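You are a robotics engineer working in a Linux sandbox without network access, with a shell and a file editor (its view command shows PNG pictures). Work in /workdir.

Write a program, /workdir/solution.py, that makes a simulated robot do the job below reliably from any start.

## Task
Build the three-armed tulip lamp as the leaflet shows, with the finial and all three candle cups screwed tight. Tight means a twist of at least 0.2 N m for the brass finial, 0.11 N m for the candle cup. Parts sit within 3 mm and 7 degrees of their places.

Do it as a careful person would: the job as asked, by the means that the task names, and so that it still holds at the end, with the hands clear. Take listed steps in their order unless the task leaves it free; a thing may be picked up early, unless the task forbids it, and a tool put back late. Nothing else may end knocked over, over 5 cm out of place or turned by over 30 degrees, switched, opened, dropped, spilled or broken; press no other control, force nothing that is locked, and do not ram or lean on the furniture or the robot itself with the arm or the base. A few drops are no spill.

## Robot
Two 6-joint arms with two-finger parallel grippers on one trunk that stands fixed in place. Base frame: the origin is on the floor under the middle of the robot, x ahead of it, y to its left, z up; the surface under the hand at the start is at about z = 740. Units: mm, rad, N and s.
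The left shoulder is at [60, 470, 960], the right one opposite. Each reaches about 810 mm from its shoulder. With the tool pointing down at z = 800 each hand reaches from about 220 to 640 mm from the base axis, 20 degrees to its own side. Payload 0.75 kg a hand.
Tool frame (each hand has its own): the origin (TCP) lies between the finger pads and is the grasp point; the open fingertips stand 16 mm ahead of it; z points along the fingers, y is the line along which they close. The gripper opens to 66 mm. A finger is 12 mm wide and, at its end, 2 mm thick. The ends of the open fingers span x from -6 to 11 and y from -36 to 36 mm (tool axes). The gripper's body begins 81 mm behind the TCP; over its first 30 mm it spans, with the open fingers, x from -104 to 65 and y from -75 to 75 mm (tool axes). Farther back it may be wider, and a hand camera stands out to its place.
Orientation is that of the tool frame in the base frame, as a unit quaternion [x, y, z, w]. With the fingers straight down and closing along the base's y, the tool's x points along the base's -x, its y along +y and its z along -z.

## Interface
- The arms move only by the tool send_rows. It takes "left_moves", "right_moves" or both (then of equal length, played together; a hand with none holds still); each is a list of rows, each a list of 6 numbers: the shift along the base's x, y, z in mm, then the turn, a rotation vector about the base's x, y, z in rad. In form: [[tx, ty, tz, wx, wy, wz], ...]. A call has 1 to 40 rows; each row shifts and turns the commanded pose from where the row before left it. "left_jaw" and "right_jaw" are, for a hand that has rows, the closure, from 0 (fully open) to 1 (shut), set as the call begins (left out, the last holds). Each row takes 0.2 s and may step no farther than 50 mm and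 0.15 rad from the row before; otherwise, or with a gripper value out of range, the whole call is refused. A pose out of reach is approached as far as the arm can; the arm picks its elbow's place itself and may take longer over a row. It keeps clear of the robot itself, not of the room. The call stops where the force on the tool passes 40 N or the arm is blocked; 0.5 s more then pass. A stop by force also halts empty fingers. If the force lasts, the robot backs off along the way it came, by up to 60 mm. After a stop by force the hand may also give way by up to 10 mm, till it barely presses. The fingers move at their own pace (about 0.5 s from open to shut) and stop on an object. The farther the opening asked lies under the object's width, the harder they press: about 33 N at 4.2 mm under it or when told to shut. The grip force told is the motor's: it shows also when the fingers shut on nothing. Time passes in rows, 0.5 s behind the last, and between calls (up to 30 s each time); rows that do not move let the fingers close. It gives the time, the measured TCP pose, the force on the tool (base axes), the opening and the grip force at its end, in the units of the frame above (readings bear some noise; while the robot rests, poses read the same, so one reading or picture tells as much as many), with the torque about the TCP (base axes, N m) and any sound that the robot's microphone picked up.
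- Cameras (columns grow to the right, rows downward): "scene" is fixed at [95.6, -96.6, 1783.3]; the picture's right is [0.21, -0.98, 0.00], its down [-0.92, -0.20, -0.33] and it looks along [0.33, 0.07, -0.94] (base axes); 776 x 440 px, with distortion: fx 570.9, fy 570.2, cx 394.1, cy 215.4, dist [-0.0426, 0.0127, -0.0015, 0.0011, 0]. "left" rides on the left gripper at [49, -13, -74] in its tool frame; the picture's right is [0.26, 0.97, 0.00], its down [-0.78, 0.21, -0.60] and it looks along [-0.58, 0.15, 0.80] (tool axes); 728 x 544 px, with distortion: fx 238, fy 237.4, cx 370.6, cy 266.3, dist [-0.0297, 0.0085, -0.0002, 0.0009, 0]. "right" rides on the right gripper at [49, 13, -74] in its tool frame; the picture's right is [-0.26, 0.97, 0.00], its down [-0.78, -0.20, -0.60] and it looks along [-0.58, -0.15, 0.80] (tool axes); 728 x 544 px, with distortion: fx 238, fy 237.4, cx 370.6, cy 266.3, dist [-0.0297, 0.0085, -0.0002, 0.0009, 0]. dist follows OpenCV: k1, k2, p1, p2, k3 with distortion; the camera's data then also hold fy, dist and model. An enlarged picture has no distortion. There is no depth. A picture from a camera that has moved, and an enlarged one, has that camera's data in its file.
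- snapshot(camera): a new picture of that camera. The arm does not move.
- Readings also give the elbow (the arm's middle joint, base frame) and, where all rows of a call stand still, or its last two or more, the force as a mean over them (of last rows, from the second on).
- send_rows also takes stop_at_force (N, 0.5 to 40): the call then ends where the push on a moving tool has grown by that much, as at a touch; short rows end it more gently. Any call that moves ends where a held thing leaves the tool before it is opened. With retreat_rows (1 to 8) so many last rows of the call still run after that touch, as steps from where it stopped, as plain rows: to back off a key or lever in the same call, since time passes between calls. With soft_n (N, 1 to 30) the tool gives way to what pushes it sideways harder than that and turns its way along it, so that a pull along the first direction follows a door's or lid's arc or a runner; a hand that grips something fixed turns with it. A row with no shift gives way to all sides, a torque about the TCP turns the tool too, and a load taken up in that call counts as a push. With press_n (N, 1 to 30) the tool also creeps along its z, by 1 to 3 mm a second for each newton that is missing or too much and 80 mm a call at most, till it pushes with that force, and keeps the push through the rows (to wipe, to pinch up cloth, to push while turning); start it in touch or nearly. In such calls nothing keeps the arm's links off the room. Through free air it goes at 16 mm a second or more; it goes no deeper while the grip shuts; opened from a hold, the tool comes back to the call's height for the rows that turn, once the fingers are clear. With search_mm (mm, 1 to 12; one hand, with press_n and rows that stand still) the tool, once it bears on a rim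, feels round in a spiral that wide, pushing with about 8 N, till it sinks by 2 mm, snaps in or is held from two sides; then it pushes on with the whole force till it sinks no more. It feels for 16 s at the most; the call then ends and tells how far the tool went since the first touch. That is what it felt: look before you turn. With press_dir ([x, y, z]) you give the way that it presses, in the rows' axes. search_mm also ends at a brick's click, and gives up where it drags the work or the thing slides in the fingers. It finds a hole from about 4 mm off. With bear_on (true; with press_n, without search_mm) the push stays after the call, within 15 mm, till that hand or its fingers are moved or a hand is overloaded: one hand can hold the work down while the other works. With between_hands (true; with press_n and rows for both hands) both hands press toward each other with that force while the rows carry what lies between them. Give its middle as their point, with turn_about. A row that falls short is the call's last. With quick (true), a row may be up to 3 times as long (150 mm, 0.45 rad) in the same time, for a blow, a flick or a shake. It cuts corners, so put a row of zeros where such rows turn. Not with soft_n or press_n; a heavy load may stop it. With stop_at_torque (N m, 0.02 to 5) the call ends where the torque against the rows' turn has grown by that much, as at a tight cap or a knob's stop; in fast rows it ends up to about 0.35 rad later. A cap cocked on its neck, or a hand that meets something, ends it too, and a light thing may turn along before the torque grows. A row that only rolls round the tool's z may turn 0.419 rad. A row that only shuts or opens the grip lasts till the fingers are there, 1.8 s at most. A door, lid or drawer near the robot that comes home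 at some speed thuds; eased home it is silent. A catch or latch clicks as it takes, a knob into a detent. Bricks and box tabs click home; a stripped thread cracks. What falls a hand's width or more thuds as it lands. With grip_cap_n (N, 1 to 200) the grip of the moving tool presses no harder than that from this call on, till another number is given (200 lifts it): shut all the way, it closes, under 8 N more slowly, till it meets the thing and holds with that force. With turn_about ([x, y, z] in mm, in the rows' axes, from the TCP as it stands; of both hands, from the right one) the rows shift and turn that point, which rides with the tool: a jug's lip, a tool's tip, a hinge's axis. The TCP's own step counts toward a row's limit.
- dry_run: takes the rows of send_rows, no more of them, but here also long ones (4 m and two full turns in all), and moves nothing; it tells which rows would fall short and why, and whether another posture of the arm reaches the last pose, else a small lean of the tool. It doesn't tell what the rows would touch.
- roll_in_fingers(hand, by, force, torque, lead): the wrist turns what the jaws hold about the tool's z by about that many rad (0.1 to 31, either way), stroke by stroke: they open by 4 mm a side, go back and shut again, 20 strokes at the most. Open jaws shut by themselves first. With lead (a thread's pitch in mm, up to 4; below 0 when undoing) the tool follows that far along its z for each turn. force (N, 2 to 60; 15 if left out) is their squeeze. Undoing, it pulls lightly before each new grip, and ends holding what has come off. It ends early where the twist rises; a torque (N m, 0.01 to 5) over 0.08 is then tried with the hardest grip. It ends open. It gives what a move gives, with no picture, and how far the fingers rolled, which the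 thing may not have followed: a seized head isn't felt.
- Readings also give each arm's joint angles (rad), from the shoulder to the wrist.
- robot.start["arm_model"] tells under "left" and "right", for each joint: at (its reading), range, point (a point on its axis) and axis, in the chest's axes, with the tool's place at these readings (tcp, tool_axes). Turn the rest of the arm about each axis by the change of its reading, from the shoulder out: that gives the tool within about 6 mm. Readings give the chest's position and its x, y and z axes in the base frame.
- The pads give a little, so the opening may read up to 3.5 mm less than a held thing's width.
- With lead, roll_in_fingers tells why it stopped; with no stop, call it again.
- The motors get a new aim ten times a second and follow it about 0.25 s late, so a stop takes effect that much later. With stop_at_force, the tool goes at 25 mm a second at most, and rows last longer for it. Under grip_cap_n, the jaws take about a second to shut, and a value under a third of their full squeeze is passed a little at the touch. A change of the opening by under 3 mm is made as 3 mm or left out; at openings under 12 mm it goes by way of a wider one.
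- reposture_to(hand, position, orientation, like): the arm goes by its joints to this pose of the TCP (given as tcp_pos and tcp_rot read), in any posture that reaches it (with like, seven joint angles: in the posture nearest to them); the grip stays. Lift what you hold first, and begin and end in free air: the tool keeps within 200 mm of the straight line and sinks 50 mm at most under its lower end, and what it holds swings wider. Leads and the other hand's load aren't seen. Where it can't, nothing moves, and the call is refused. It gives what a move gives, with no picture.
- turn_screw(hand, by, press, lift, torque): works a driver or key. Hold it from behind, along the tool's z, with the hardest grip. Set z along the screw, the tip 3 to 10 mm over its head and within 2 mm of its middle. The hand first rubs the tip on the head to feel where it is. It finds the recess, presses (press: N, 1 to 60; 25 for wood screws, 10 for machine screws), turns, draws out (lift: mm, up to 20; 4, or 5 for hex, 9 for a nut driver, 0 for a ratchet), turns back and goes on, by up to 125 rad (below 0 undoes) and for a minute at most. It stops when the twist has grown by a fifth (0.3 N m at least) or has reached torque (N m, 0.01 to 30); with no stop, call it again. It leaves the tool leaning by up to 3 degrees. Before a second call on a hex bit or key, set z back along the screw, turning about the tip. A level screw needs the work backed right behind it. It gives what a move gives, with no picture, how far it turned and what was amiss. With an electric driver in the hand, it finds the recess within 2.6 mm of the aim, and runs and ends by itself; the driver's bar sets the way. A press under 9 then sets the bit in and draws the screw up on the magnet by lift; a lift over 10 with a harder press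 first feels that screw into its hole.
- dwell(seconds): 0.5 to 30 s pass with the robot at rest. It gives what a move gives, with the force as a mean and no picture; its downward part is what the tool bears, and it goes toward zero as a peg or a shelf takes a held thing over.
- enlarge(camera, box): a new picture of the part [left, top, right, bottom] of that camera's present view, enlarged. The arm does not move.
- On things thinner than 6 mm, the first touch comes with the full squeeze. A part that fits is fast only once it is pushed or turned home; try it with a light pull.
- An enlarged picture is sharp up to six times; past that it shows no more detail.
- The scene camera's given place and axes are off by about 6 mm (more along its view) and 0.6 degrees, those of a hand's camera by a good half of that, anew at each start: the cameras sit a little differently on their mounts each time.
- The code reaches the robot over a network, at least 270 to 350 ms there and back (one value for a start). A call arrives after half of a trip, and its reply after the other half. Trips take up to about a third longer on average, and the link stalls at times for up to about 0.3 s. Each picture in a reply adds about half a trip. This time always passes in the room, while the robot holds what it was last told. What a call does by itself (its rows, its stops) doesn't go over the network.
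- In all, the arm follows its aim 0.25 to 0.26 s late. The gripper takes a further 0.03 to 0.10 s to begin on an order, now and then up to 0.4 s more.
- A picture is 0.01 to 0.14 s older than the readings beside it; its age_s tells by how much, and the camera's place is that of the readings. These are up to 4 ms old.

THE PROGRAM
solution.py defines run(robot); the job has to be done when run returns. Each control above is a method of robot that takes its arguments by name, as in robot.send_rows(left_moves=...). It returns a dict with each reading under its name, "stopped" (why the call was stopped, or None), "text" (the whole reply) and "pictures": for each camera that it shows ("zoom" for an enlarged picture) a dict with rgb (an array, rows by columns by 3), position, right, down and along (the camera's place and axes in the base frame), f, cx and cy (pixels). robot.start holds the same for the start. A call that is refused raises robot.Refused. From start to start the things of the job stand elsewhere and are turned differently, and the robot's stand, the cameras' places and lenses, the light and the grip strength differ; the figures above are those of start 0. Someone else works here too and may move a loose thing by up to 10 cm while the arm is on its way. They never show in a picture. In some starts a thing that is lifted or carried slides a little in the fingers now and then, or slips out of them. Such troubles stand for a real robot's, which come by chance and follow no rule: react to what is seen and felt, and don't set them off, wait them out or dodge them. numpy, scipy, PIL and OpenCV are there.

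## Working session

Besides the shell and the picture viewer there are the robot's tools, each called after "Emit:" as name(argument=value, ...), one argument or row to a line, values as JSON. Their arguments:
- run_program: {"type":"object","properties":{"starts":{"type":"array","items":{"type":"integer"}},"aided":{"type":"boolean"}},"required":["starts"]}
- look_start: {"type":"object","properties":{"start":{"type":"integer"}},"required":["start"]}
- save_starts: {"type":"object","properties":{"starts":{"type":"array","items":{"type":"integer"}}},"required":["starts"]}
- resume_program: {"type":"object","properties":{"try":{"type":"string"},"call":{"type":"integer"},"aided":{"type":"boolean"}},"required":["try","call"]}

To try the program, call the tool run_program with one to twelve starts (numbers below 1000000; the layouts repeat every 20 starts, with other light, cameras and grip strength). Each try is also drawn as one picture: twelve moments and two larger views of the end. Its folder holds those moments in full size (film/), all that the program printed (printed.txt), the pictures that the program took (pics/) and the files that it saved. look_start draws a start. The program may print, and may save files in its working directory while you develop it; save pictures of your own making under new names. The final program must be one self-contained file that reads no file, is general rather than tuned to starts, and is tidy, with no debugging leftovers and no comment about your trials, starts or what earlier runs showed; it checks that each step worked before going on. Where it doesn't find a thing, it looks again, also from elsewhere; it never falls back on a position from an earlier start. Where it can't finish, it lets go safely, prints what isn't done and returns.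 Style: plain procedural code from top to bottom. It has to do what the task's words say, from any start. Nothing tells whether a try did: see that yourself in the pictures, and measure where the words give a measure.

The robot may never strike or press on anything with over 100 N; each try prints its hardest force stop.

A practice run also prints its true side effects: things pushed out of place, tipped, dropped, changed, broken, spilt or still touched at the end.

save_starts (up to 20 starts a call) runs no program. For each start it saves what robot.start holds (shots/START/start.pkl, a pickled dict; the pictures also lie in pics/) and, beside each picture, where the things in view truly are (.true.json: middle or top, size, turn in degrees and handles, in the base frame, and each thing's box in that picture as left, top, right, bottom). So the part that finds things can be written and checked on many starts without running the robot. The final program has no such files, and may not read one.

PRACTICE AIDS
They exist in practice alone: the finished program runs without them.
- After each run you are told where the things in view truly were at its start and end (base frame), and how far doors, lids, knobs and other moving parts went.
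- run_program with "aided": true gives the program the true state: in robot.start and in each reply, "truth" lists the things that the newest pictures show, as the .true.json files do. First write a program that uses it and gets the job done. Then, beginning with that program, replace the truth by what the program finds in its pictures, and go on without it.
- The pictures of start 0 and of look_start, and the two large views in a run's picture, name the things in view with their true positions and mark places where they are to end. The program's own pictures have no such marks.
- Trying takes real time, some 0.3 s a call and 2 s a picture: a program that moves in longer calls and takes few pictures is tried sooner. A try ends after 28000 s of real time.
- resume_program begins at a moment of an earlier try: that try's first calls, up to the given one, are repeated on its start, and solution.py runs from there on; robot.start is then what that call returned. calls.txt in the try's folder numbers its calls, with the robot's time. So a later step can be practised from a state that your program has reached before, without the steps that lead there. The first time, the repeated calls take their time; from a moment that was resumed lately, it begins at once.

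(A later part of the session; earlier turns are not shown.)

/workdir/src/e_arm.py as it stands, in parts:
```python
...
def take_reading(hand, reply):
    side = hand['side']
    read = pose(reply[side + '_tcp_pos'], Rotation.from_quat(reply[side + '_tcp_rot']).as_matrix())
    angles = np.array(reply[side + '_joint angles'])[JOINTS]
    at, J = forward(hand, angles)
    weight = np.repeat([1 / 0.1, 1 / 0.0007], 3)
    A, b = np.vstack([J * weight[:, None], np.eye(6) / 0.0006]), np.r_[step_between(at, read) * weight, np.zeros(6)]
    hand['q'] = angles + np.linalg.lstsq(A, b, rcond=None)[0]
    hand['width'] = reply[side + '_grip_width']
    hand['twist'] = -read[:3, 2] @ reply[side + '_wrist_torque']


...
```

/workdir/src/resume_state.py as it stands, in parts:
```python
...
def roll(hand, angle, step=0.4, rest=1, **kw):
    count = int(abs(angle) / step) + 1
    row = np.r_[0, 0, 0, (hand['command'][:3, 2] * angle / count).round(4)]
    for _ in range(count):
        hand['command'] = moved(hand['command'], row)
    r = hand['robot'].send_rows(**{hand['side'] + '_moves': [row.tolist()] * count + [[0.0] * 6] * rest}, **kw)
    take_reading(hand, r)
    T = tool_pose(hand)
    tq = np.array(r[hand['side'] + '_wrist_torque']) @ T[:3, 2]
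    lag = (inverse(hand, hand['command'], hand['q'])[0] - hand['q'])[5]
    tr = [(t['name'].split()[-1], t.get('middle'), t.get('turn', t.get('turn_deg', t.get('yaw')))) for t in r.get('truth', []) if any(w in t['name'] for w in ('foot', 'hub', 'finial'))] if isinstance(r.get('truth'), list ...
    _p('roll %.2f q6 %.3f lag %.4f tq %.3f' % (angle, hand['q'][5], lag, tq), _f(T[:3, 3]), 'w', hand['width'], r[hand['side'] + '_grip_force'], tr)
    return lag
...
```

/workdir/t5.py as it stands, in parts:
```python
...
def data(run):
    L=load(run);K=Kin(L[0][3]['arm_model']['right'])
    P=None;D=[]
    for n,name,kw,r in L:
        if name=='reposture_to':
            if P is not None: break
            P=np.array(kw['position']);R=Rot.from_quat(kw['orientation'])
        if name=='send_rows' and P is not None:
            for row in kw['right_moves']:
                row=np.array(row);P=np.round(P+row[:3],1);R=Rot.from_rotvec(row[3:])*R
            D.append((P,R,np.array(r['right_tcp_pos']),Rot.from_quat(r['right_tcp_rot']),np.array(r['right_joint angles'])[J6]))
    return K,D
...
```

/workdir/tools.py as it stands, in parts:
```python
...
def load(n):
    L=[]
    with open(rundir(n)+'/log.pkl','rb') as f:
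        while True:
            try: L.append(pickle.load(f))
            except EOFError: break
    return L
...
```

Emit:
run_program(
  starts=[0,3,6,9],
  aided=true,
)

```text
start 0: the program ran to its end; ended at 831 s after 396 calls; force stops 0; side effects: laleh arm0 is still touched; picture: runs/018_start0/film.png
truly, at the start (base frame, mm): lamp foot middle [390.0, -103.0, 806.0], turned -58.0 degrees; turquoise bead middle [220.0, -253.0, 754.0], turned -97.0 degrees; lamp hub middle [286.0, -383.0, 756.0], turned -64.0 degrees; lamp arm middle [260.0, 165.0, 782.0], turned -90.0 degrees; drip pan middle [450.0, 63.0, 746.0], turned -98.0 degrees; short candle middle [530.0, 240.0, 780.0], turned -90.0 degrees; tulip shade middle [609.0, -256.0, 790.0], turned -112.0 degrees; lamp arm middle [315.0, 165.0, 782.0], turned -90.0 degrees; drip pan middle [434.0, 165.0, 746.0], turned -91.0 degrees; short candle middle [530.0, 180.0, 780.0], turned -90.0 degrees; tulip shade middle [484.0, -261.0, 790.0], turned -59.0 degrees; lamp arm middle [370.0, 165.0, 782.0], turned -90.0 degrees; drip pan middle [437.0, 309.0, 746.0], turned -114.0 degrees; short candle middle [530.0, 120.0, 780.0], turned -90.0 degrees; tulip shade middle [496.0, -455.0, 790.0], turned -88.0 degrees; brass finial middle [266.0, -463.0, 764.0], turned -77.0 degrees
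truly, at the end (base frame, mm): lamp foot middle [283.0, -22.0, 806.0], turned -46.0 degrees; turquoise bead middle [283.0, -22.0, 814.0], turned 154.0 degrees; lamp hub middle [289.0, -21.0, 844.0], turned -80.0 degrees; lamp arm middle [341.0, -11.0, 885.0], turned 11.0 degrees; drip pan middle [450.0, 63.0, 746.0], turned -98.0 degrees; short candle middle [530.0, 240.0, 780.0], turned -90.0 degrees; tulip shade middle [609.0, -256.0, 790.0], turned -112.0 degrees; lamp arm middle [315.0, 165.0, 782.0], turned -90.0 degrees; drip pan middle [434.0, 165.0, 746.0], turned -91.0 degrees; short candle middle [530.0, 180.0, 780.0], turned -90.0 degrees; tulip shade middle [484.0, -261.0, 790.0], turned -59.0 degrees; lamp arm middle [370.0, 165.0, 782.0], turned -90.0 degrees; drip pan middle [437.0, 309.0, 746.0], turned -114.0 degrees; short candle middle [530.0, 120.0, 780.0], turned -90.0 degrees; tulip shade middle [496.0, -455.0, 790.0], turned -88.0 degrees; brass finial middle [283.0, -22.0, 884.0], turned 105.0 degrees
missing {} t 147.8 calls 65 cpu 55
missing {} t 831.1 calls 396 cpu 101
Traceback (most recent call last):
  File "solution.py", line 1632, in run
    _run(_Log(robot))
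    ~~~~^^^^^^^^^^^^^
  File "solution.py", line 1529, in run
    build(world)
    ~~~~~^^^^^^^
  File "solution.py", line 1509, in build
    mount(world, 'arm', hub, upright(0, 0, 0, k * deg(120)) @ pose((24, 0, 20)), [hub])
    ~~~~~^^^^^^^^^^^^^^^^^^^^^^^^^^^^^^^^^^^^^^^^^^^^^^^^^^^^^^^^^^^^^^^^^^^^^^^^^^^^^^
  File "solution.py", line 1437, in mount
    seat = insert(world, hand, base, seat, targets)
  File "solution.py", line 1377, in insert
    raise Trouble(f'the {kind} does not go into its place')
<run_path>.Trouble: the arm does not go into its place

start 3: the program ran to its end; ended at 385 s after 194 calls; force stops 0; side effects: none; picture: runs/018_start3/film.png
truly, at the start (base frame, mm): lamp foot middle [381.0, -58.0, 806.0], turned -75.0 degrees; turquoise bead middle [233.0, -209.0, 754.0], turned -115.0 degrees; lamp hub middle [260.0, -403.0, 756.0], turned -77.0 degrees; lamp arm middle [210.0, 165.0, 782.0], turned -90.0 degrees; drip pan middle [413.0, 111.0, 746.0], turned -85.0 degrees; short candle middle [480.0, 240.0, 780.0], turned -90.0 degrees; tulip shade middle [524.0, -257.0, 790.0], turned -114.0 degrees; lamp arm middle [265.0, 165.0, 782.0], turned -90.0 degrees; drip pan middle [414.0, 196.0, 746.0], turned -97.0 degrees; short candle middle [480.0, 180.0, 780.0], turned -90.0 degrees; tulip shade middle [557.0, -366.0, 790.0], turned -60.0 degrees; lamp arm middle [320.0, 165.0, 782.0], turned -90.0 degrees; drip pan middle [356.0, 311.0, 746.0], turned -97.0 degrees; short candle middle [480.0, 120.0, 780.0], turned -90.0 degrees; tulip shade middle [441.0, -461.0, 790.0], turned -90.0 degrees; brass finial middle [211.0, -473.0, 764.0], turned -98.0 degrees
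truly, at the end (base frame, mm): lamp foot middle [278.0, -26.0, 806.0], turned -87.0 degrees; turquoise bead middle [278.0, -26.0, 814.0], turned 153.0 degrees; lamp hub middle [283.0, -25.0, 844.0], turned -74.0 degrees; lamp arm middle [210.0, 165.0, 782.0], turned -90.0 degrees; drip pan middle [413.0, 111.0, 746.0], turned -85.0 degrees; short candle middle [480.0, 240.0, 780.0], turned -90.0 degrees; tulip shade middle [524.0, -257.0, 790.0], turned -114.0 degrees; lamp arm middle [265.0, 165.0, 782.0], turned -90.0 degrees; drip pan middle [414.0, 196.0, 746.0], turned -97.0 degrees; short candle middle [480.0, 180.0, 780.0], turned -90.0 degrees; tulip shade middle [557.0, -366.0, 790.0], turned -60.0 degrees; lamp arm middle [320.0, 165.0, 782.0], turned -90.0 degrees; drip pan middle [356.0, 311.0, 746.0], turned -97.0 degrees; tulip shade middle [441.0, -461.0, 790.0], turned -90.0 degrees; brass finial middle [211.0, -473.0, 764.0], turned -98.0 degrees; candle cup middle [274.0, -296.0, 759.0], turned -123.0 degrees
missing {} t 148.8 calls 78 cpu 63
missing {} t 384.2 calls 194 cpu 87
inial', foot, pose((0, 0, 120)), [hub, foot])
    ~~~~~^^^^^^^^^^^^^^^^^^^^^^^^^^^^^^^^^^^^^^^^^^^^^^^^^^^^^^^
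  File "solution.py", line 1435, in mount
    pick_up(world, hand, thing, base['pose'] @ seat, PARTS[kind]['entry'] + 12)
    ~~~~~~~^^^^^^^^^^^^^^^^^^^^^^^^^^^^^^^^^^^^^^^^^^^^^^^^^^^^^^^^^^^^^^^^^^^^
  File "solution.py", line 1285, in pick_up
    check_grip(world, hand, photograph(world, hand, held_cloud(hand)))
    ~~~~~~~~~~^^^^^^^^^^^^^^^^^^^^^^^^^^^^^^^^^^^^^^^^^^^^^^^^^^^^^^^^
  File "solution.py", line 1256, in check_grip
    raise Trouble(f"the {held['kind']} is not where it should be in the fingers")
<run_path>.Trouble: the finial is not where it should be in the fingers

start 6: the program ran to its end; ended at 887 s after 447 calls; force stops 0; side effects: laleh arm2 is still touched; picture: runs/018_start6/film.png
truly, at the start (base frame, mm): lamp foot middle [405.0, -175.0, 806.0], turned -92.0 degrees; turquoise bead middle [272.0, -323.0, 754.0], turned -71.0 degrees; lamp hub middle [265.0, -487.0, 756.0], turned -107.0 degrees; lamp arm middle [210.0, 65.0, 782.0], turned -90.0 degrees; drip pan middle [366.0, -47.0, 746.0], turned -107.0 degrees; short candle middle [480.0, 140.0, 780.0], turned -90.0 degrees; tulip shade middle [519.0, -369.0, 790.0], turned -85.0 degrees; lamp arm middle [265.0, 65.0, 782.0], turned -90.0 degrees; drip pan middle [392.0, 77.0, 746.0], turned -96.0 degrees; short candle middle [480.0, 80.0, 780.0], turned -90.0 degrees; tulip shade middle [432.0, -442.0, 790.0], turned -103.0 degrees; lamp arm middle [320.0, 65.0, 782.0], turned -90.0 degrees; drip pan middle [325.0, 175.0, 746.0], turned -98.0 degrees; short candle middle [480.0, 20.0, 780.0], turned -90.0 degrees; tulip shade middle [577.0, -550.0, 790.0], turned -69.0 degrees; brass finial middle [260.0, -569.0, 764.0], turned -60.0 degrees
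truly, at the end (base frame, mm): lamp foot middle [281.0, -66.0, 806.0], turned -87.0 degrees; turquoise bead middle [281.0, -66.0, 814.0], turned -8.0 degrees; lamp hub middle [286.0, -69.0, 844.0], turned -121.0 degrees; lamp arm middle [210.0, 65.0, 782.0], turned -90.0 degrees; drip pan middle [368.0, -18.0, 746.0], turned -130.0 degrees; short candle middle [480.0, 140.0, 780.0], turned -90.0 degrees; tulip shade middle [519.0, -369.0, 790.0], turned -85.0 degrees; lamp arm middle [282.0, -7.0, 854.0], turned 89.0 degrees; drip pan middle [392.0, 77.0, 746.0], turned -96.0 degrees; short candle middle [480.0, 80.0, 780.0], turned -90.0 degrees; tulip shade middle [432.0, -442.0, 790.0], turned -103.0 degrees; lamp arm middle [230.0, -94.0, 881.0], turned -151.0 degrees; drip pan middle [325.0, 175.0, 746.0], turned -98.0 degrees; short candle middle [480.0, 20.0, 780.0], turned -90.0 degrees; tulip shade middle [577.0, -550.0, 790.0], turned -69.0 degrees; brass finial middle [281.0, -66.0, 884.0], turned -160.0 degrees
missing {'arm': 1} t 112.3 calls 59 cpu 26
missing {'arm': 1, 'pan': 1} t 886.5 calls 447 cpu 76
Traceback (most recent call last):
  File "solution.py", line 1632, in run
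    _run(_Log(robot))
    ~~~~^^^^^^^^^^^^^
  File "solution.py", line 1529, in run
    build(world)
    ~~~~~^^^^^^^
  File "solution.py", line 1509, in build
    mount(world, 'arm', hub, upright(0, 0, 0, k * deg(120)) @ pose((24, 0, 20)), [hub])
    ~~~~~^^^^^^^^^^^^^^^^^^^^^^^^^^^^^^^^^^^^^^^^^^^^^^^^^^^^^^^^^^^^^^^^^^^^^^^^^^^^^^
  File "solution.py", line 1437, in mount
    seat = insert(world, hand, base, seat, targets)
  File "solution.py", line 1377, in insert
    raise Trouble(f'the {kind} does not go into its place')
<run_path>.Trouble: the arm does not go into its place

start 9: the program ran to its end; ended at 777 s after 379 calls; force stops 0; side effects: none; picture: runs/018_start9/film.png
truly, at the start (base frame, mm): lamp foot middle [417.0, -79.0, 806.0], turned -87.0 degrees; turquoise bead middle [261.0, -274.0, 754.0], turned -58.0 degrees; lamp hub middle [227.0, -383.0, 756.0], turned -124.0 degrees; lamp arm middle [210.0, 165.0, 782.0], turned -90.0 degrees; drip pan middle [269.0, 45.0, 746.0], turned -113.0 degrees; short candle middle [480.0, 240.0, 780.0], turned -90.0 degrees; tulip shade middle [526.0, -273.0, 790.0], turned -118.0 degrees; lamp arm middle [265.0, 165.0, 782.0], turned -90.0 degrees; drip pan middle [420.0, 163.0, 746.0], turned -92.0 degrees; short candle middle [480.0, 180.0, 780.0], turned -90.0 degrees; tulip shade middle [423.0, -320.0, 790.0], turned -108.0 degrees; lamp arm middle [320.0, 165.0, 782.0], turned -90.0 degrees; drip pan middle [292.0, 314.0, 746.0], turned -84.0 degrees; short candle middle [480.0, 120.0, 780.0], turned -90.0 degrees; tulip shade middle [414.0, -496.0, 790.0], turned -97.0 degrees; brass finial middle [281.0, -461.0, 764.0], turned -105.0 degrees
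truly, at the end (base frame, mm): lamp foot middle [277.0, -26.0, 806.0], turned -92.0 degrees; turquoise bead middle [277.0, -26.0, 814.0], turned 16.0 degrees; lamp hub middle [273.0, -22.0, 844.0], turned 44.0 degrees; lamp arm middle [210.0, 165.0, 783.0], turned -90.0 degrees; drip pan middle [258.0, 65.0, 746.0], turned -126.0 degrees; short candle middle [480.0, 240.0, 780.0], turned -90.0 degrees; tulip shade middle [526.0, -273.0, 790.0], turned -118.0 degrees; lamp arm middle [261.0, -83.0, 854.0], turned -106.0 degrees; drip pan middle [420.0, 163.0, 746.0], turned -92.0 degrees; short candle middle [480.0, 180.0, 780.0], turned -90.0 degrees; tulip shade middle [423.0, -320.0, 790.0], turned -108.0 degrees; lamp arm middle [335.0, -12.0, 854.0], turned 14.0 degrees; drip pan middle [292.0, 314.0, 746.0], turned -84.0 degrees; short candle middle [480.0, 120.0, 780.0], turned -90.0 degrees; tulip shade middle [414.0, -496.0, 790.0], turned -97.0 degrees; brass finial middle [277.0, -26.0, 884.0], turned 143.0 degrees
missing {} t 117.4 calls 53 cpu 42
missing {'pan': 1} t 777.0 calls 379 cpu 93
free=False)
    ~~~~^^^^^^^^^^^^^^^^^^^^^^^^^^^^^^^^^^^^^^^^
  File "solution.py", line 735, in move
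    follow(hand, straight(hand, hand['q'], T, end, pace), free, 4 if pace < 6 else 1)
    ~~~~~~^^^^^^^^^^^^^^^^^^^^^^^^^^^^^^^^^^^^^^^^^^^^^^^^^^^^^^^^^^^^^^^^^^^^^^^^^^^
  File "solution.py", line 1606, in follow
    _follow(hand, path, free, rest)
    ~~~~~~~^^^^^^^^^^^^^^^^^^^^^^^^
  File "solution.py", line 702, in follow
    if send(hand, rows + [[0.0] * 6] * rest):
       ~~~~^^^^^^^^^^^^^^^^^^^^^^^^^^^^^^^^^
  File "solution.py", line 675, in send
    raise Trouble(f"the {hand['held']['kind']} has slipped out of the fingers")
<run_path>.Trouble: the arm has slipped out of the fingers
```

```bash
cd /workdir && for s in 0 3 6 9; do echo "=== $s"; grep -E "REACHED|STROKE|TIGHTEN|BUILT|REPLY|site" runs/018_start$s/dev.txt | cut -c1-200; done
```

```text
=== 0
[65 148s] site (275.00 -25.00 0.26)
[129 288s] REACHED bead 0 -0.1 (-0.47 -0.29 0.10)(5 5 3)
[136 297s] BUILT bead True (-0.15 -0.68 0.01)(-1 0 -0)
[167 367s] REACHED hub 0 0.1 (0.27 0.57 0.15)(6 2 1)
[174 376s] BUILT hub True (-0.02 0.63 -0.01)(1 -0 -7)
[200 435s] REACHED finial 0 7.3 (0.10 -0.15 7.65)(-3 2 1)
[202 443s] STROKE finial True 5.10 twist 0.08 (0.00 0.00 6.19)(0 0 0)
[211 464s] STROKE finial True 5.37 twist 0.09 (-0.00 0.00 5.33)(0 -0 -0)
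[220 486s] STROKE finial True 5.38 twist 0.02 (0.06 -0.02 5.38)(0 0 0)
[229 508s] STROKE finial True 5.38 twist 0.11 (0.07 0.01 4.69)(-0 0 0)
[238 529s] STROKE finial True 5.39 twist 0.11 (0.04 -0.01 3.78)(0 0 0)
[247 551s] STROKE finial True 5.38 twist 0.01 (0.05 -0.03 2.93)(0 0 0)
[256 570s] STROKE finial True 5.39 twist 0.07 (0.05 -0.07 1.64)(0 0 0)
[265 588s] REPLY send_rows stopped in row 3 (right hand): the torque grew by the amount asked; the commanded pose is now the measured one {'stopped in row 3 (right hand)': 'the torque grew by the amou
[265 588s] STROKE finial False 0.75 twist -0.12 (0.04 -0.09 1.21)(0 1 0)
[287 624s] TIGHTEN (0.00 0.00 0.13 0.11 0.15 0.20 0.20 0.18 0.18 0.19 0.19 0.33 0.18 0.31 0.28) turned 0.316
[295 634s] BUILT finial False (0.14 -0.03 0.57)(0 1 0)
[324 699s] REACHED arm 0 5.1 (-0.27 -0.17 4.82)(20 34 -8)
[340 729s] REACHED arm 1 9.7 (0.19 -0.42 10.14)(3 30 6)
[352 751s] REACHED arm 2 10.2 (0.21 -1.08 10.40)(7 81 5)
[371 787s] REACHED arm 3 18.9 (1.16 -1.70 18.90)(-7 10 3)
[382 806s] REACHED arm 4 19.0 (1.51 -1.45 19.34)(-16 0 3)
[395 829s] REACHED arm 5 19.5 (2.10 -0.65 19.60)(-7 -7 3)
=== 3
[78 149s] site (275.00 -25.00 0.26)
[137 274s] REACHED bead 0 -0.4 (0.77 0.56 0.02)(4 -5 1)
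[144 283s] BUILT bead True (-0.05 0.10 0.01)(-1 1 -0)
[176 353s] REACHED hub 0 -0.7 (0.06 -0.20 -0.57)(2 2 4)
[183 363s] BUILT hub True (0.02 -0.08 -0.02)(1 1 4)
[188 377s] REPLY send_rows None {'right hand out of reach, approached as far as the arm can': "row 2 (row 2: the arm would meet the robot's body; short by 8.0 mm and 0.017 rad)"}
[189 378s] REPLY send_rows None {'right hand out of reach, approached as far as the arm can': "row 2 (row 2: the arm would meet the robot's body; short by 4.0 mm and 0.0 rad)"}
[190 380s] REPLY send_rows None {'right hand out of reach, approached as far as the arm can': "row 4 (row 4: the arm would meet the robot's body; short by 3.0 mm and 0.0 rad)"}
[191 381s] REPLY send_rows None {'right hand out of reach, approached as far as the arm can': "row 1 (row 1: the arm would meet the robot's body; short by 5.0 mm and 0.0 rad)"}
[192 382s] REPLY send_rows None {'right hand out of reach, approached as far as the arm can': "row 1 (row 1: the arm would meet the robot's body; short by 6.0 mm and 0.0 rad)"}
=== 6
[59 112s] site (275.00 -60.00 1.66)
[119 241s] REACHED bead 0 -0.3 (0.91 -0.02 0.09)(0 -1 0)
[126 250s] BUILT bead True (-0.21 0.39 0.01)(0 -0 -0)
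[158 321s] REACHED hub 0 0.2 (-0.03 -0.12 0.30)(0 -8 1)
[165 330s] BUILT hub True (0.10 0.54 -0.04)(0 -1 2)
[195 396s] REACHED finial 0 7.8 (-0.56 0.33 7.90)(4 1 -0)
[197 402s] STROKE finial True 5.04 twist 0.07 (0.00 0.00 6.20)(0 0 0)
[206 422s] STROKE finial True 5.40 twist 0.03 (0.03 -0.04 5.56)(1 0 0)
[215 443s] STROKE finial True 5.41 twist 0.00 (0.04 -0.03 4.50)(1 0 0)
[224 462s] STROKE finial True 5.39 twist 0.01 (0.05 -0.02 3.46)(1 0 0)
[233 483s] STROKE finial True 5.39 twist 0.10 (0.05 0.00 2.44)(1 0 0)
[242 503s] STROKE finial True 5.40 twist 0.05 (0.05 -0.01 1.27)(1 0 0)
[251 523s] STROKE finial True 5.38 twist 0.03 (0.06 -0.01 0.23)(1 0 0)
[260 540s] REPLY send_rows stopped in row 4 (right hand): the torque grew by the amount asked; the commanded pose is now the measured one {'stopped in row 4 (right hand)': 'the torque grew by the amou
[260 540s] STROKE finial False 0.98 twist -0.06 (0.06 0.01 -0.07)(1 0 0)
[293 590s] TIGHTEN (0.00 0.00 0.20 0.25 0.27 0.14 0.23 0.25 0.18 0.27 0.25 0.31 0.21 0.13 0.21 0.17 0.21 0.24 0.12 0.23 0.16 0.16 0.25 0.20 0.33 0.25) turned 0.640
[301 599s] BUILT finial True (-0.00 0.13 0.16)(0 0 0)
[333 671s] REACHED arm 0 1.4 (-0.75 -0.35 1.36)(-2 13 -0)
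[340 680s] BUILT arm True (0.33 0.10 0.08)(2 9 -5)
[368 738s] REACHED arm 0 4.4 (-0.38 -0.01 4.15)(11 2 -9)
[382 764s] REACHED arm 1 3.7 (-0.07 -0.18 3.25)(8 5 -1)
[398 794s] REACHED arm 2 3.7 (0.13 0.21 3.70)(9 3 -4)
[414 824s] REACHED arm 3 4.6 (0.22 -0.17 4.26)(8 3 -7)
[430 853s] REACHED arm 4 6.3 (0.50 0.24 6.14)(16 4 -1)
[446 884s] REACHED arm 5 5.3 (0.60 0.21 5.05)(10 6 1)
=== 9
[53 117s] site (275.00 -25.00 0.26)
[100 219s] REACHED bead 0 74.4 (1.83 -0.70 74.22)(-6 -16 -3)
[111 238s] REACHED bead 1 65.1 (1.11 0.00 65.12)(-3 -2 1)
[135 285s] REACHED bead 2 -1.3 (1.05 -0.50 -1.16)(2 -3 -1)
[142 294s] BUILT bead True (0.54 0.29 0.03)(1 -0 -0)
[174 364s] REACHED hub 0 -2.0 (-0.87 0.55 -2.08)(3 1 -3)
[181 373s] BUILT hub True (-0.11 -0.47 -0.04)(1 -0 -6)
[208 437s] REACHED finial 0 6.1 (-0.33 -0.47 6.22)(2 4 0)
[210 443s] STROKE finial True 5.00 twist 0.05 (0.00 -0.00 6.20)(0 0 0)
[219 464s] STROKE finial True 5.38 twist 0.06 (-0.17 -0.15 5.61)(0 -1 0)
[228 486s] STROKE finial True 5.38 twist 0.05 (-0.20 -0.18 4.37)(0 -0 0)
[237 505s] STROKE finial True 5.39 twist 0.03 (-0.20 -0.20 3.46)(1 -0 0)
[246 525s] STROKE finial True 5.39 twist 0.05 (-0.20 -0.20 2.47)(1 -1 0)
[255 545s] STROKE finial True 5.41 twist 0.03 (-0.21 -0.20 1.45)(1 -1 0)
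[264 564s] STROKE finial True 5.40 twist 0.07 (-0.19 -0.22 0.23)(1 -0 0)
[273 581s] REPLY send_rows stopped in row 4 (right hand): the torque grew by the amount asked; the commanded pose is now the measured one {'stopped in row 4 (right hand)': 'the torque grew by the amou
[273 581s] STROKE finial False 1.13 twist -0.11 (-0.19 -0.22 -0.14)(1 -1 0)
[286 603s] TIGHTEN (0.00 0.00 0.23 0.27 0.28 0.32) turned 0.101
[294 612s] BUILT finial False (-0.19 -0.19 -0.11)(1 -1 0)
[322 672s] REACHED arm 0 0.2 (0.08 -0.27 -0.33)(6 -5 -1)
[329 681s] BUILT arm True (0.23 -0.12 0.01)(-8 7 -1)
[360 744s] REACHED arm 0 0.6 (-0.28 -0.66 0.40)(-2 3 -1)
[367 754s] BUILT arm True (0.10 0.01 -0.04)(4 9 -7)
[373 769s] REPLY send_rows None {'left hand out of reach, approached as far as the arm can': "row 3 (row 3: the arm would meet the robot's body; short by 5.0 mm and 0.0 rad)"}
[374 770s] REPLY send_rows None {'left hand out of reach, approached as far as the arm can': "row 2 (row 2: the arm would meet the robot's body; short by 4.0 mm and 0.0 rad)"}
[375 772s] REPLY send_rows None {'left hand out of reach, approached as far as the arm can': "row 3 (row 3: the arm would meet the robot's body; short by 5.0 mm and 0.0 rad)"}
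[376 773s] REPLY send_rows None {'left hand out of reach, approached as far as the arm can': "row 3 (row 3: the arm would meet the robot's body; short by 4.0 mm and 0.0 rad)"}
[379 777s] REPLY send_rows stopped in row 3 (left hand): the held thing left the tool; the commanded pose is now the measured one {'stopped in row 3 (left hand)': 'the held thing left the tool; the co
```

```bash
cd /workdir && cat > tq.py <<'EOF'
import sys
from tools import *
run,st,a,b=map(int,sys.argv[1:5]); names=sys.argv[5:] or ['foot','finial']
side='right'
for n,name,kw,r in load((run,st)):
    if a<=n<=b and name=='send_rows':
        side='right' if 'right_moves' in kw else 'left'
        R=Rot.from_quat(r[side+'_tcp_rot']).as_matrix(); rows=np.array(kw[side+'_moves']).sum(0)
        t=[(x['name'].split()[-1],[int(v) for v in x['centre']],int(x['yaw']),x['tilt']) for x in r.get('truth',[]) if any(k in x['name'] for k in names) and np.linalg.norm(np.subtract(x['centre'],r[side+'_tcp_pos']))<150]
        print(n,'roll %.3f dz %.1f q6 %.3f tq %.2f w %.1f F %.0f'%(rows[3:]@R[:,2],rows[2],r[side+'_joint angles'][6],-np.array(r[side+'_wrist_torque'])@R[:,2],r[side+'_grip_width'],r[side+'_grip_force']),r[side+'_tcp_pos'],*t)
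EOF
python3 tq.py 18 6 258 294; python3 tq.py 18 0 263 288 | cut -c1-160
```

```text
258 roll 0.000 dz 0.0 q6 -2.695 tq 0.05 w 24.0 F 11 [282.1, -60.7, 893.4] ('foot', [283, -67, 806], -85, 0) ('finial', [283, -67, 884], -123, 0)
259 roll 0.001 dz 0.2 q6 -2.700 tq 0.01 w 24.0 F 11 [282.3, -60.7, 893.3] ('foot', [283, -67, 806], -85, 0) ('finial', [283, -67, 884], -123, 0)
260 roll 5.400 dz 0.0 q6 -1.717 tq -0.06 w 24.2 F 12 [283.2, -60.5, 893.0] ('foot', [283, -67, 806], -85, 0) ('finial', [283, -67, 884], -152, 0)
261 roll 0.001 dz 12.7 q6 -1.724 tq -0.07 w 24.0 F 11 [283.2, -60.6, 893.2] ('foot', [283, -67, 806], -85, 0) ('finial', [283, -67, 884], -151, 0)
262 roll 0.000 dz 0.0 q6 -1.728 tq -0.07 w 35.0 F 0 [283.7, -60.2, 894.2] ('foot', [283, -67, 806], -85, 0) ('finial', [283, -67, 884], -151, 0)
263 roll -0.010 dz 19.4 q6 -1.735 tq -0.07 w 35.0 F 0 [285.1, -58.0, 912.1] ('foot', [283, -67, 806], -85, 0) ('finial', [283, -67, 884], -151, 0)
264 roll 0.735 dz 0.0 q6 -1.002 tq 0.04 w 35.0 F 0 [286.2, -57.9, 915.0] ('foot', [283, -67, 806], -85, 0) ('finial', [283, -67, 884], -151, 0)
266 roll -0.020 dz -23.4 q6 -1.014 tq 0.03 w 35.0 F 0 [284.6, -58.2, 908.7] ('foot', [283, -67, 806], -85, 0) ('finial', [283, -67, 884], -151, 0)
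267 roll 0.018 dz -13.8 q6 -1.004 tq 0.05 w 35.0 F 0 [281.2, -60.4, 895.0] ('foot', [283, -67, 806], -85, 0) ('finial', [283, -67, 884], -151, 0)
268 roll 0.000 dz 0.0 q6 -1.004 tq 0.07 w 23.8 F 30 [282.4, -60.2, 894.6] ('foot', [283, -67, 806], -85, 0) ('finial', [283, -68, 884], -152, 0)
269 roll -0.006 dz -10.2 q6 -1.004 tq -0.01 w 23.8 F 30 [282.9, -59.9, 894.4] ('foot', [283, -67, 806], -85, 0) ('finial', [283, -67, 884], -152, 0)
270 roll 0.030 dz 0.0 q6 -1.000 tq 0.24 w 23.8 F 30 [282.8, -59.9, 894.3] ('foot', [283, -67, 806], -85, 0) ('finial', [283, -67, 884], -152, 0)
271 roll 0.030 dz 0.0 q6 -0.974 tq 0.28 w 23.8 F 30 [282.8, -59.9, 894.3] ('foot', [283, -67, 806], -85, 0) ('finial', [283, -67, 884], -153, 0)
272 roll 0.030 dz 0.0 q6 -0.942 tq 0.31 w 23.8 F 30 [282.8, -59.9, 894.1] ('foot', [283, -67, 806], -85, 0) ('finial', [283, -67, 884], -154, 0)
273 roll 0.030 dz 0.0 q6 -0.904 tq 0.18 w 23.8 F 30 [282.6, -59.8, 894.0] ('foot', [283, -67, 806], -85, 0) ('finial', [283, -67, 884], -154, 0)
274 roll 0.030 dz 0.0 q6 -0.880 tq 0.27 w 23.8 F 30 [282.5, -59.8, 893.9] ('foot', [283, -67, 806], -85, 0) ('finial', [283, -67, 884], -154, 0)
275 roll 0.030 dz 0.0 q6 -0.853 tq 0.29 w 23.8 F 30 [282.5, -59.7, 893.7] ('foot', [283, -67, 806], -85, 0) ('finial', [283, -67, 884], -155, 0)
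276 roll 0.030 dz 0.0 q6 -0.822 tq 0.21 w 23.8 F 30 [282.5, -59.6, 893.6] ('foot', [284, -67, 806], -85, 0) ('finial', [284, -67, 884], -155, 0)
277 roll 0.030 dz 0.0 q6 -0.801 tq 0.30 w 23.8 F 30 [282.5, -59.6, 893.5] ('foot', [284, -67, 806], -85, 0) ('finial', [284, -67, 884], -156, 0)
278 roll 0.030 dz 0.0 q6 -0.763 tq 0.28 w 23.8 F 30 [282.6, -59.5, 893.4] ('foot', [284, -67, 806], -85, 0) ('finial', [284, -67, 884], -156, 0)
279 roll 0.030 dz 0.0 q6 -0.735 tq 0.35 w 23.8 F 30 [282.6, -59.4, 893.3] ('foot', [284, -67, 806], -85, 0) ('finial', [284, -67, 884], -156, 0)
280 roll 0.005 dz 0.0 q6 -0.730 tq 0.24 w 23.8 F 30 [282.6, -59.3, 893.3] ('foot', [284, -67, 806], -85, 0) ('finial', [284, -67, 884], -157, 0)
281 roll 0.030 dz 0.0 q6 -0.691 tq 0.16 w 23.8 F 30 [282.7, -59.1, 893.0] ('foot', [284, -67, 806], -85, 0) ('finial', [284, -67, 884], -157, 0)
282 roll 0.030 dz 0.0 q6 -0.670 tq 0.25 w 23.8 F 30 [282.8, -59.4, 892.7] ('foot', [284, -67, 806], -85, 0) ('finial', [284, -67, 884], -157, 0)
283 roll 0.030 dz 0.0 q6 -0.632 tq 0.20 w 23.8 F 30 [282.8, -59.2, 892.4] ('foot', [284, -67, 806], -85, 0) ('finial', [284, -67, 884], -157, 0)
284 roll 0.030 dz 0.0 q6 -0.607 tq 0.24 w 23.8 F 31 [282.8, -59.2, 892.3] ('foot', [284, -67, 806], -85, 0) ('finial', [284, -67, 884], -158, 0)
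285 roll 0.030 dz 0.0 q6 -0.578 tq 0.27 w 23.8 F 30 [282.8, -59.1, 891.9] ('foot', [284, -67, 806], -85, 0) ('finial', [284, -67, 884], -158, 0)
286 roll 0.030 dz 0.0 q6 -0.543 tq 0.16 w 23.8 F 30 [282.8, -59.0, 891.8] ('foot', [284, -67, 806], -85, 0) ('finial', [284, -67, 884], -158, 0)
287 roll 0.030 dz 0.0 q6 -0.518 tq 0.27 w 23.8 F 30 [282.9, -59.1, 891.7] ('foot', [284, -67, 806], -85, 0) ('finial', [284, -67, 884], -158, 0)
288 roll 0.030 dz 0.0 q6 -0.482 tq 0.20 w 23.8 F 30 [282.9, -59.2, 891.5] ('foot', [284, -67, 806], -85, 0) ('finial', [284, -67, 884], -158, 0)
289 roll 0.030 dz 0.0 q6 -0.449 tq 0.19 w 23.8 F 30 [283.0, -58.7, 891.4] ('foot', [284, -67, 806], -85, 0) ('finial', [284, -67, 884], -159, 0)
290 roll 0.030 dz 0.0 q6 -0.428 tq 0.28 w 23.8 F 30 [283.0, -58.8, 891.4] ('foot', [284, -67, 806], -85, 0) ('finial', [284, -67, 884], -159, 0)
291 roll 0.030 dz 0.0 q6 -0.393 tq 0.24 w 23.8 F 30 [283.0, -58.9, 891.2] ('foot', [284, -67, 806], -85, 0) ('finial', [284, -67, 884], -159, 0)
292 roll 0.030 dz 0.0 q6 -0.375 tq 0.37 w 23.8 F 30 [283.0, -58.9, 891.2] ('foot', [284, -67, 806], -85, 0) ('finial', [284, -67, 884], -159, 0)
293 roll 0.005 dz 0.0 q6 -0.363 tq 0.29 w 23.8 F 30 [283.0, -59.0, 891.2] ('foot', [284, -67, 806], -85, 0) ('finial', [284, -67, 884], -160, 0)
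294 roll -0.025 dz 0.0 q6 -0.360 tq -0.08 w 23.8 F 30 [283.1, -58.9, 891.2] ('foot', [284, -67, 806], -85, 0) ('finial', [284, -67, 884], -160, 0)
263 roll 0.000 dz 0.0 q6 -2.700 tq -0.06 w 24.2 F 10 [288.0, -33.9, 896.0] ('foot', [282, -23, 806], -46, 0) ('finial', [282, -23, 884], 146, 0)
264 roll -0.000 dz 16.8 q6 -2.697 tq -0.01 w 24.2 F 10 [288.0, -34.0, 895.8] ('foot', [282, -23, 806], -46, 0) ('finial', [282, -23, 884], 146, 0)
265 roll 5.391 dz 0.0 q6 -1.948 tq -0.12 w 24.2 F 10 [287.4, -34.2, 895.4] ('foot', [282, -23, 806], -46, 0) ('finial', [282, -23, 884], 120, 0)
266 roll -0.001 dz 14.4 q6 -1.957 tq -0.06 w 24.2 F 10 [287.4, -34.1, 895.6] ('foot', [282, -23, 806], -46, 0) ('finial', [282, -23, 884], 120, 0)
267 roll 0.000 dz 0.0 q6 -1.957 tq -0.01 w 35.2 F 0 [288.0, -33.1, 897.1] ('foot', [282, -23, 806], -46, 0) ('finial', [282, -23, 884], 120, 0)
268 roll -0.008 dz 20.6 q6 -1.967 tq -0.06 w 35.2 F 0 [289.1, -30.9, 915.0] ('foot', [282, -23, 806], -46, 0) ('finial', [282, -23, 884], 120, 0)
269 roll 0.967 dz 0.0 q6 -0.990 tq 0.02 w 35.2 F 0 [290.5, -31.0, 919.8] ('foot', [282, -23, 806], -46, 0) ('finial', [282, -23, 884], 120, 0)
271 roll -0.009 dz -25.1 q6 -0.993 tq -0.03 w 35.2 F 0 [289.8, -33.1, 913.4] ('foot', [282, -23, 806], -46, 0) ('finial', [282, -23, 884], 120, 0)
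272 roll 0.013 dz -16.3 q6 -0.990 tq 0.00 w 35.2 F 0 [286.9, -33.9, 897.9] ('foot', [282, -23, 806], -46, 0) ('finial', [282, -23, 884], 120, 0)
273 roll 0.000 dz 0.0 q6 -0.991 tq -0.05 w 23.7 F 33 [287.4, -33.8, 897.7] ('foot', [282, -23, 806], -46, 0) ('finial', [282, -23, 884], 120, 0)
274 roll -0.000 dz -10.5 q6 -0.993 tq -0.05 w 23.7 F 32 [287.3, -33.5, 897.5] ('foot', [282, -23, 806], -46, 0) ('finial', [282, -23, 884], 120, 0)
275 roll 0.030 dz 0.0 q6 -0.970 tq 0.16 w 23.7 F 33 [287.3, -33.4, 897.4] ('foot', [282, -23, 806], -46, 0) ('finial', [282, -22, 884], 119, 0)
276 roll 0.030 dz 0.0 q6 -0.948 tq 0.14 w 23.7 F 33 [287.3, -33.4, 897.5] ('foot', [282, -22, 806], -46, 0) ('finial', [282, -22, 884], 118, 0)
277 roll 0.030 dz 0.0 q6 -0.916 tq 0.18 w 23.7 F 33 [287.4, -33.4, 897.4] ('foot', [282, -22, 806], -46, 0) ('finial', [283, -22, 884], 116, 0)
278 roll 0.030 dz 0.0 q6 -0.888 tq 0.23 w 23.7 F 33 [287.3, -33.4, 897.4] ('foot', [283, -22, 806], -46, 0) ('finial', [283, -22, 884], 115, 0)
279 roll 0.030 dz 0.0 q6 -0.860 tq 0.23 w 23.7 F 33 [287.4, -33.3, 897.4] ('foot', [283, -22, 806], -46, 0) ('finial', [283, -22, 884], 113, 0)
280 roll 0.030 dz 0.0 q6 -0.829 tq 0.21 w 23.7 F 33 [287.4, -33.3, 897.4] ('foot', [283, -22, 806], -46, 0) ('finial', [283, -22, 884], 112, 0)
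281 roll 0.030 dz 0.0 q6 -0.801 tq 0.21 w 23.7 F 33 [287.4, -33.3, 897.3] ('foot', [283, -22, 806], -46, 0) ('finial', [283, -22, 884], 110, 0)
282 roll 0.030 dz 0.0 q6 -0.768 tq 0.23 w 23.7 F 33 [287.5, -33.2, 897.2] ('foot', [283, -22, 806], -46, 0) ('finial', [283, -22, 884], 109, 0)
283 roll 0.030 dz 0.0 q6 -0.742 tq 0.23 w 23.7 F 32 [287.5, -33.1, 897.2] ('foot', [283, -22, 806], -46, 0) ('finial', [283, -22, 884], 108, 0)
284 roll 0.030 dz 0.0 q6 -0.716 tq 0.36 w 23.7 F 33 [287.5, -33.0, 897.1] ('foot', [283, -22, 806], -46, 0) ('finial', [283, -22, 884], 107, 0)
285 roll 0.005 dz 0.0 q6 -0.710 tq 0.22 w 23.7 F 33 [287.5, -33.0, 897.1] ('foot', [283, -22, 806], -46, 0) ('finial', [283, -22, 884], 107, 0)
286 roll 0.030 dz 0.0 q6 -0.682 tq 0.35 w 23.7 F 33 [287.5, -33.0, 897.1] ('foot', [283, -22, 806], -46, 0) ('finial', [283, -22, 884], 106, 0)
287 roll 0.005 dz 0.0 q6 -0.677 tq 0.32 w 23.7 F 33 [287.5, -33.0, 897.1] ('foot', [283, -22, 806], -46, 0) ('finial', [283, -22, 884], 106, 0)
288 roll -0.028 dz 0.0 q6 -0.677 tq -0.01 w 23.7 F 33 [287.7, -32.9, 897.2] ('foot', [283, -22, 806], -46, 0) ('finial', [283, -22, 884], 106, 0)
```

```bash
cd /workdir && awk -F'[][ ]' '$2>=296 && $2<=341' runs/018_start0/dev.txt | cut -c1-150; echo; awk -F'[][ ]' '$2>=356 && $2<=369' runs/018_start6/dev.txt | cut -c1-150
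```

```text
[296 641s]   move r 26 free (310.0 -410.0 1000.0) miss (0.84 -1.10 -1.70)(3 7 0) F (10 4 4)
[298 650s]   move l 23 free (258.2 186.2 842.0) miss (0.36 -0.47 0.01)(-5 1 6) F (1 -3 6)
[299 650s]    fit#245 299 arm review z1.0 sh0.77 n318 su0.9 (0.85 0.02 -0.08)(2 -4 -4)
[299 650s]    fit#246 299 pan review z1.0 sh0.70 n321 su0.9 (1.59 -0.07 -1.48)(11 2 1)
[299 650s]    fit#247 299 hub review z1.0 sh0.65 n408 su1.9 (-1.35 -2.04 -0.18)(0 3 -23)
[299 650s]    fit#248 299 foot review z1.0 sh0.70 n528 su1.7 (-0.42 -1.23 0.30)(-10 -2 -1)
[299 650s]    fit#249 299 candle review z1.0 sh0.54 n168 su0.4 (-4.63 2.16 2.24)(-5 -1 -0)
[300 650s]    fit#250 300 arm pick_up z3.1 sh0.76 n319 su1.6 (-0.13 0.39 0.71)(1 3 -1)
[301 653s]   move l 2 free (258.5 185.8 830.3) miss (-0.53 -0.24 -0.49)(-0 5 -5) F (1 -3 6)
[302 655s]   move l 3 free (258.5 185.8 810.7) miss (0.04 -0.19 0.49)(-1 -5 -2) F (1 -2 6)
[303 657s]   move l 2 free (258.5 185.8 804.7) miss (-0.36 0.03 -0.06)(-4 0 -4) F (3 -2 6)
[304 659s]   move l 2 free (258.5 185.8 799.7) miss (-0.17 -0.02 0.11)(2 2 -1) F (2 -3 6)
[305 661s]   move l 2 free (258.5 185.8 794.7) miss (-0.38 0.81 -0.40)(3 5 4) F (-0 2 5)
[307 663s]    fit#251 307 arm check_grip z2.4 sh0.65 n317 su0.9 (-0.47 0.18 0.39)(3 2 -1)
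[307 663s]    fit#252 307 arm check_grip z2.4 sh0.65 n319 su0.4 (-0.54 0.17 0.49)(4 3 -0)
[308 665s]       TRUTH lamp arm (260 165 792) yaw -90.0 tilt 1
[308 665s]   move l 3 touch (257.9 184.6 804.8) miss (-0.62 -0.10 0.36)(-2 1 -0) F (2 -3 -9)
[309 667s]       TRUTH lamp arm (259 162 788) yaw -90.0 tilt 10
[309 667s]   move l 3 touch (257.9 184.6 814.8) miss (-0.03 -0.55 0.63)(-2 0 3) F (-1 2 -10)
[310 668s]       TRUTH lamp arm (259 163 799) yaw -90.0 tilt 10
[310 668s]   move l 3 touch (257.9 184.6 826.8) miss (0.55 -1.33 1.62)(-2 0 -5) F (-0 2 -11)
[311 668s]    fit#253 311 arm check_grip z2.4 sh0.24 n336 su1.6 (-0.26 0.20 -0.01)(-10 -2 -7)
[311 668s]    fit#254 311 arm check_grip z2.4 sh0.37 n329 su2.6 (1.74 0.14 -9.51)(20 -6 -6)
[312 678s]       TRUTH lamp arm (347 -32 902) yaw 12.0 tilt 10
[313 680s]       TRUTH lamp arm (346 -33 884) yaw 12.0 tilt 10
[313 680s]   move l 42 free (318.6 -46.6 912.7) miss (1.10 -0.68 1.64)(-6 -3 3) F (16 -32 2)
[314 680s]    fit#255 314 arm check_grip z2.5 sh0.35 n324 su1.5 (0.91 0.10 -0.54)(3 7 -3)
[314 680s]    fit#256 314 arm check_grip z2.5 sh0.64 n316 su2.3 (0.59 0.26 1.08)(6 167 -4)
[315 680s]    fit#257 315 hub look_at_lamp z3.3 sh0.52 n454 su3.7 (0.53 -0.26 0.88)(-10 18 -28)
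[315 680s]    fit#258 315 hub look_at_lamp z3.3 sh0.52 n454 su2.6 (0.56 -0.27 0.81)(-11 18 -29)
[316 684s]       TRUTH lamp arm (343 -10 890) yaw 11.0 tilt 0
[316 684s]   move l 6 free (309.0 -23.9 912.0) miss (-0.69 -0.45 0.05)(6 -2 -2) F (12 -25 -1)
[317 686s]       TRUTH lamp arm (342 -10 884) yaw 11.0 tilt 0
[317 686s]   move l 2 free (309.0 -23.9 906.5) miss (0.25 0.27 0.93)(-1 2 -2) F (1 -1 3)
[318 688s]       TRUTH lamp arm (342 -10 880) yaw 11.0 tilt 1
[318 688s]   move l 2 free (309.0 -23.9 901.5) miss (0.31 -0.32 -0.19)(-5 -0 7) F (2 -5 5)
[319 690s]       TRUTH lamp arm (342 -11 875) yaw 11.0 tilt 0
[319 690s]   move l 2 free (309.0 -23.9 896.5) miss (-0.25 0.56 -0.39)(3 -2 4) F (0 -4 5)
[320 692s]       TRUTH lamp arm (342 -11 870) yaw 11.0 tilt 0
[320 692s]   move l 3 touch (309.0 -23.9 890.5) miss (0.30 0.02 -0.83)(1 -0 2) F (2 -4 4)
[321 695s]       TRUTH lamp arm (342 -11 864) yaw 11.0 tilt 1
[321 695s]   move l 3 touch (309.0 -23.9 884.2) miss (0.64 0.52 -1.30)(0 1 -5) F (0 -4 4)
[322 697s]       TRUTH lamp hub (289 -21 844) yaw -79.0 tilt 0
[322 697s]       TRUTH lamp arm (342 -11 859) yaw 11.0 tilt 2
[322 697s]   move l 3 touch (309.0 -23.9 877.8) miss (0.56 0.92 -3.28)(4 3 -4) F (3 -8 10)
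[323 699s]   move l 4 touch (309.0 -23.9 871.5) miss (0.17 0.93 -8.64)(6 5 -3) F (4 -11 18)
[324 699s]    fit#259 324 arm check_grip z2.7 sh0.35 n244 su2.7 (0.91 0.57 -0.99)(18 0 -13)
[324 699s]    fit#260 324 arm check_grip z2.7 sh0.69 n240 su1.9 (0.19 0.95 -0.84)(30 36 -15)
[324 699s] REACHED arm 0 5.1 (-0.27 -0.17 4.82)(20 34 -8)
[325 702s]       TRUTH lamp arm (342 -10 883) yaw 11.0 tilt 3
[325 702s]   move l 5 touch (309.0 -23.9 906.0) miss (-0.17 0.08 -0.51)(2 1 -8) F (3 -3 -9)
[326 704s]       TRUTH lamp arm (347 -34 891) yaw 11.0 tilt 1
[326 704s]   move l 4 free (313.3 -48.5 912.7) miss (0.04 -0.91 -0.50)(2 -1 -2) F (-10 25 -4)
[327 704s]    fit#261 327 arm check_grip z2.8 sh0.59 n309 su2.5 (0.45 -0.41 0.32)(-17 15 2)
[327 704s]    fit#262 327 arm check_grip z2.8 sh0.60 n304 su1.0 (0.31 -0.45 0.53)(-18 17 3)
[328 704s]    fit#263 328 hub look_at_lamp z3.0 sh0.56 n441 su1.5 (-0.66 -0.11 0.84)(-6 8 -6)
[328 704s]    fit#264 328 hub look_at_lamp z3.0 sh0.56 n441 su1.4 (-0.66 -0.11 0.85)(-6 8 -6)
[329 708s]       TRUTH lamp arm (340 -11 890) yaw 11.0 tilt 0
[329 708s]   move l 3 free (307.2 -24.3 913.1) miss (0.97 0.39 1.65)(-3 0 -5) F (10 -25 -0)
[330 710s]       TRUTH lamp arm (341 -11 885) yaw 11.0 tilt 0
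[330 710s]   move l 2 free (307.2 -24.3 907.0) miss (-0.21 -0.04 1.12)(-3 -2 5) F (1 -5 5)
[331 712s]       TRUTH lamp arm (341 -9 878) yaw 11.0 tilt 0
[331 712s]   move l 2 free (307.2 -24.3 902.0) miss (0.20 -1.38 2.35)(-6 -1 3) F (-5 13 -2)
[332 714s]   move l 1 free (307.2 -24.3 897.0) miss (0.75 0.46 -1.57)(2 -2 -0) F (0 -1 4)
[333 716s]       TRUTH lamp arm (342 -12 893) yaw 11.0 tilt 1
[333 716s]   move l 3 free (307.2 -24.3 913.0) miss (-1.44 1.05 -1.45)(4 2 -0) F (2 -5 -7)
[334 718s]       TRUTH lamp arm (341 -10 885) yaw 11.0 tilt 1
[334 718s]   move l 3 free (307.2 -24.3 907.0) miss (-0.10 -0.95 0.77)(-0 2 -3) F (1 1 3)
[335 720s]       TRUTH lamp arm (341 -11 882) yaw 11.0 tilt 1
[335 720s]   move l 2 free (307.2 -24.3 902.0) miss (-0.29 -0.07 -1.55)(3 2 -1) F (0 -2 3)
[336 722s]       TRUTH lamp arm (341 -11 876) yaw 11.0 tilt 1
[336 722s]   move l 2 free (307.2 -24.3 897.0) miss (-0.17 0.59 -0.71)(2 -0 -0) F (2 -4 4)
[337 724s]       TRUTH lamp arm (341 -10 869) yaw 11.0 tilt 1
[337 724s]   move l 3 touch (307.2 -24.3 891.3) miss (-0.25 -0.45 0.79)(-2 2 1) F (2 -5 5)
[338 726s]       TRUTH lamp arm (342 -11 866) yaw 11.0 tilt 1
[338 726s]   move l 2 touch (307.2 -24.3 884.9) miss (-0.68 0.13 -2.14)(1 3 1) F (-1 0 6)
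[339 729s]       TRUTH lamp arm (342 -11 863) yaw 11.0 tilt 2
[339 729s]   move l 4 touch (307.2 -24.3 878.4) miss (-1.32 0.51 -6.73)(6 5 1) F (1 -3 10)
[340 729s]    fit#265 340 arm check_grip z2.8 sh0.77 n251 su4.3 (0.53 -0.13 -0.50)(8 27 10)
[340 729s]    fit#266 340 arm check_grip z2.8 sh0.79 n248 su1.0 (-0.79 -0.12 0.50)(11 33 10)
[340 729s] REACHED arm 1 9.7 (0.19 -0.42 10.14)(3 30 6)
[341 732s]       TRUTH lamp arm (341 -10 883) yaw 12.0 tilt 2
[341 732s]   move l 4 touch (307.2 -24.3 906.5) miss (-0.17 0.13 0.54)(-3 -2 -6) F (1 -2 -9)

[356 712s]    fit#249 356 arm check_grip z2.4 sh0.61 n243 su0.8 (0.34 0.15 -0.17)(4 -0 -2)
[356 712s]    fit#250 356 arm check_grip z2.4 sh0.61 n247 su0.4 (0.40 0.17 -0.20)(5 -1 -1)
[357 719s]       TRUTH lamp arm (219 -74 889) yaw -151.0 tilt 1
[357 719s]   move l 26 free (243.2 -57.5 902.1) miss (-0.43 0.33 0.32)(-1 3 7) F (-2 4 2)
[358 719s]    fit#251 358 arm check_grip z2.4 sh0.72 n249 su0.8 (0.21 0.10 -0.30)(5 -2 0)
[358 719s]    fit#252 358 arm check_grip z2.4 sh0.72 n249 su0.4 (0.32 0.14 -0.39)(6 -3 0)
[359 719s]    fit#253 359 hub look_at_lamp z2.7 sh0.62 n379 su1.2 (0.38 0.01 0.82)(5 -0 -8)
[359 719s]    fit#254 359 hub look_at_lamp z2.7 sh0.62 n379 su0.9 (0.38 0.00 0.82)(5 -1 -8)
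[360 724s]       TRUTH lamp arm (231 -95 889) yaw -150.0 tilt 0
[360 724s]   move l 6 free (256.0 -78.8 902.2) miss (0.70 -1.28 1.28)(0 0 -5) F (-14 28 -5)
[361 726s]       TRUTH lamp arm (232 -97 884) yaw -150.0 tilt 0
[361 726s]   move l 2 free (256.0 -78.8 896.7) miss (-0.43 1.08 0.35)(1 1 1) F (-12 25 -3)
[362 728s]       TRUTH lamp arm (231 -96 880) yaw -150.0 tilt 0
[362 728s]   move l 2 free (256.0 -78.8 891.7) miss (-0.19 0.34 -0.25)(-2 -2 4) F (14 -30 0)
[363 730s]       TRUTH lamp arm (232 -96 875) yaw -150.0 tilt 0
[363 730s]   move l 3 free (256.0 -78.8 886.7) miss (-0.45 -0.07 -0.88)(3 1 2) F (4 -6 -5)
[364 732s]       TRUTH lamp arm (231 -96 863) yaw -150.0 tilt 0
[364 732s]   move l 3 touch (256.0 -78.8 881.1) miss (0.15 0.26 5.90)(-1 -0 -3) F (4 -6 2)
[365 734s]   move l 1 touch (256.0 -78.8 874.7) miss (0.36 0.21 0.40)(3 -0 1) F (4 -13 -6)
[366 736s]       TRUTH lamp arm (231 -96 858) yaw -151.0 tilt 1
[366 736s]   move l 3 touch (256.0 -78.8 868.2) miss (0.24 0.73 -1.91)(11 6 11) F (4 -11 7)
[367 738s]   move l 3 touch (256.0 -78.8 861.7) miss (0.08 0.98 -7.85)(11 5 9) F (0 0 11)
[368 738s]    fit#255 368 arm check_grip z2.4 sh0.80 n165 su1.8 (0.12 -0.08 -0.24)(-7 7 4)
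[368 738s]    fit#256 368 arm check_grip z2.4 sh0.81 n165 su0.6 (-0.50 -0.18 0.13)(-9 9 4)
[368 738s] REACHED arm 0 4.4 (-0.38 -0.01 4.15)(11 2 -9)
[369 741s]       TRUTH lamp arm (230 -94 880) yaw -150.0 tilt 1
[369 741s]   move l 5 touch (256.0 -78.8 896.2) miss (0.98 -1.26 3.43)(-4 -1 3) F (-11 24 -4)
```

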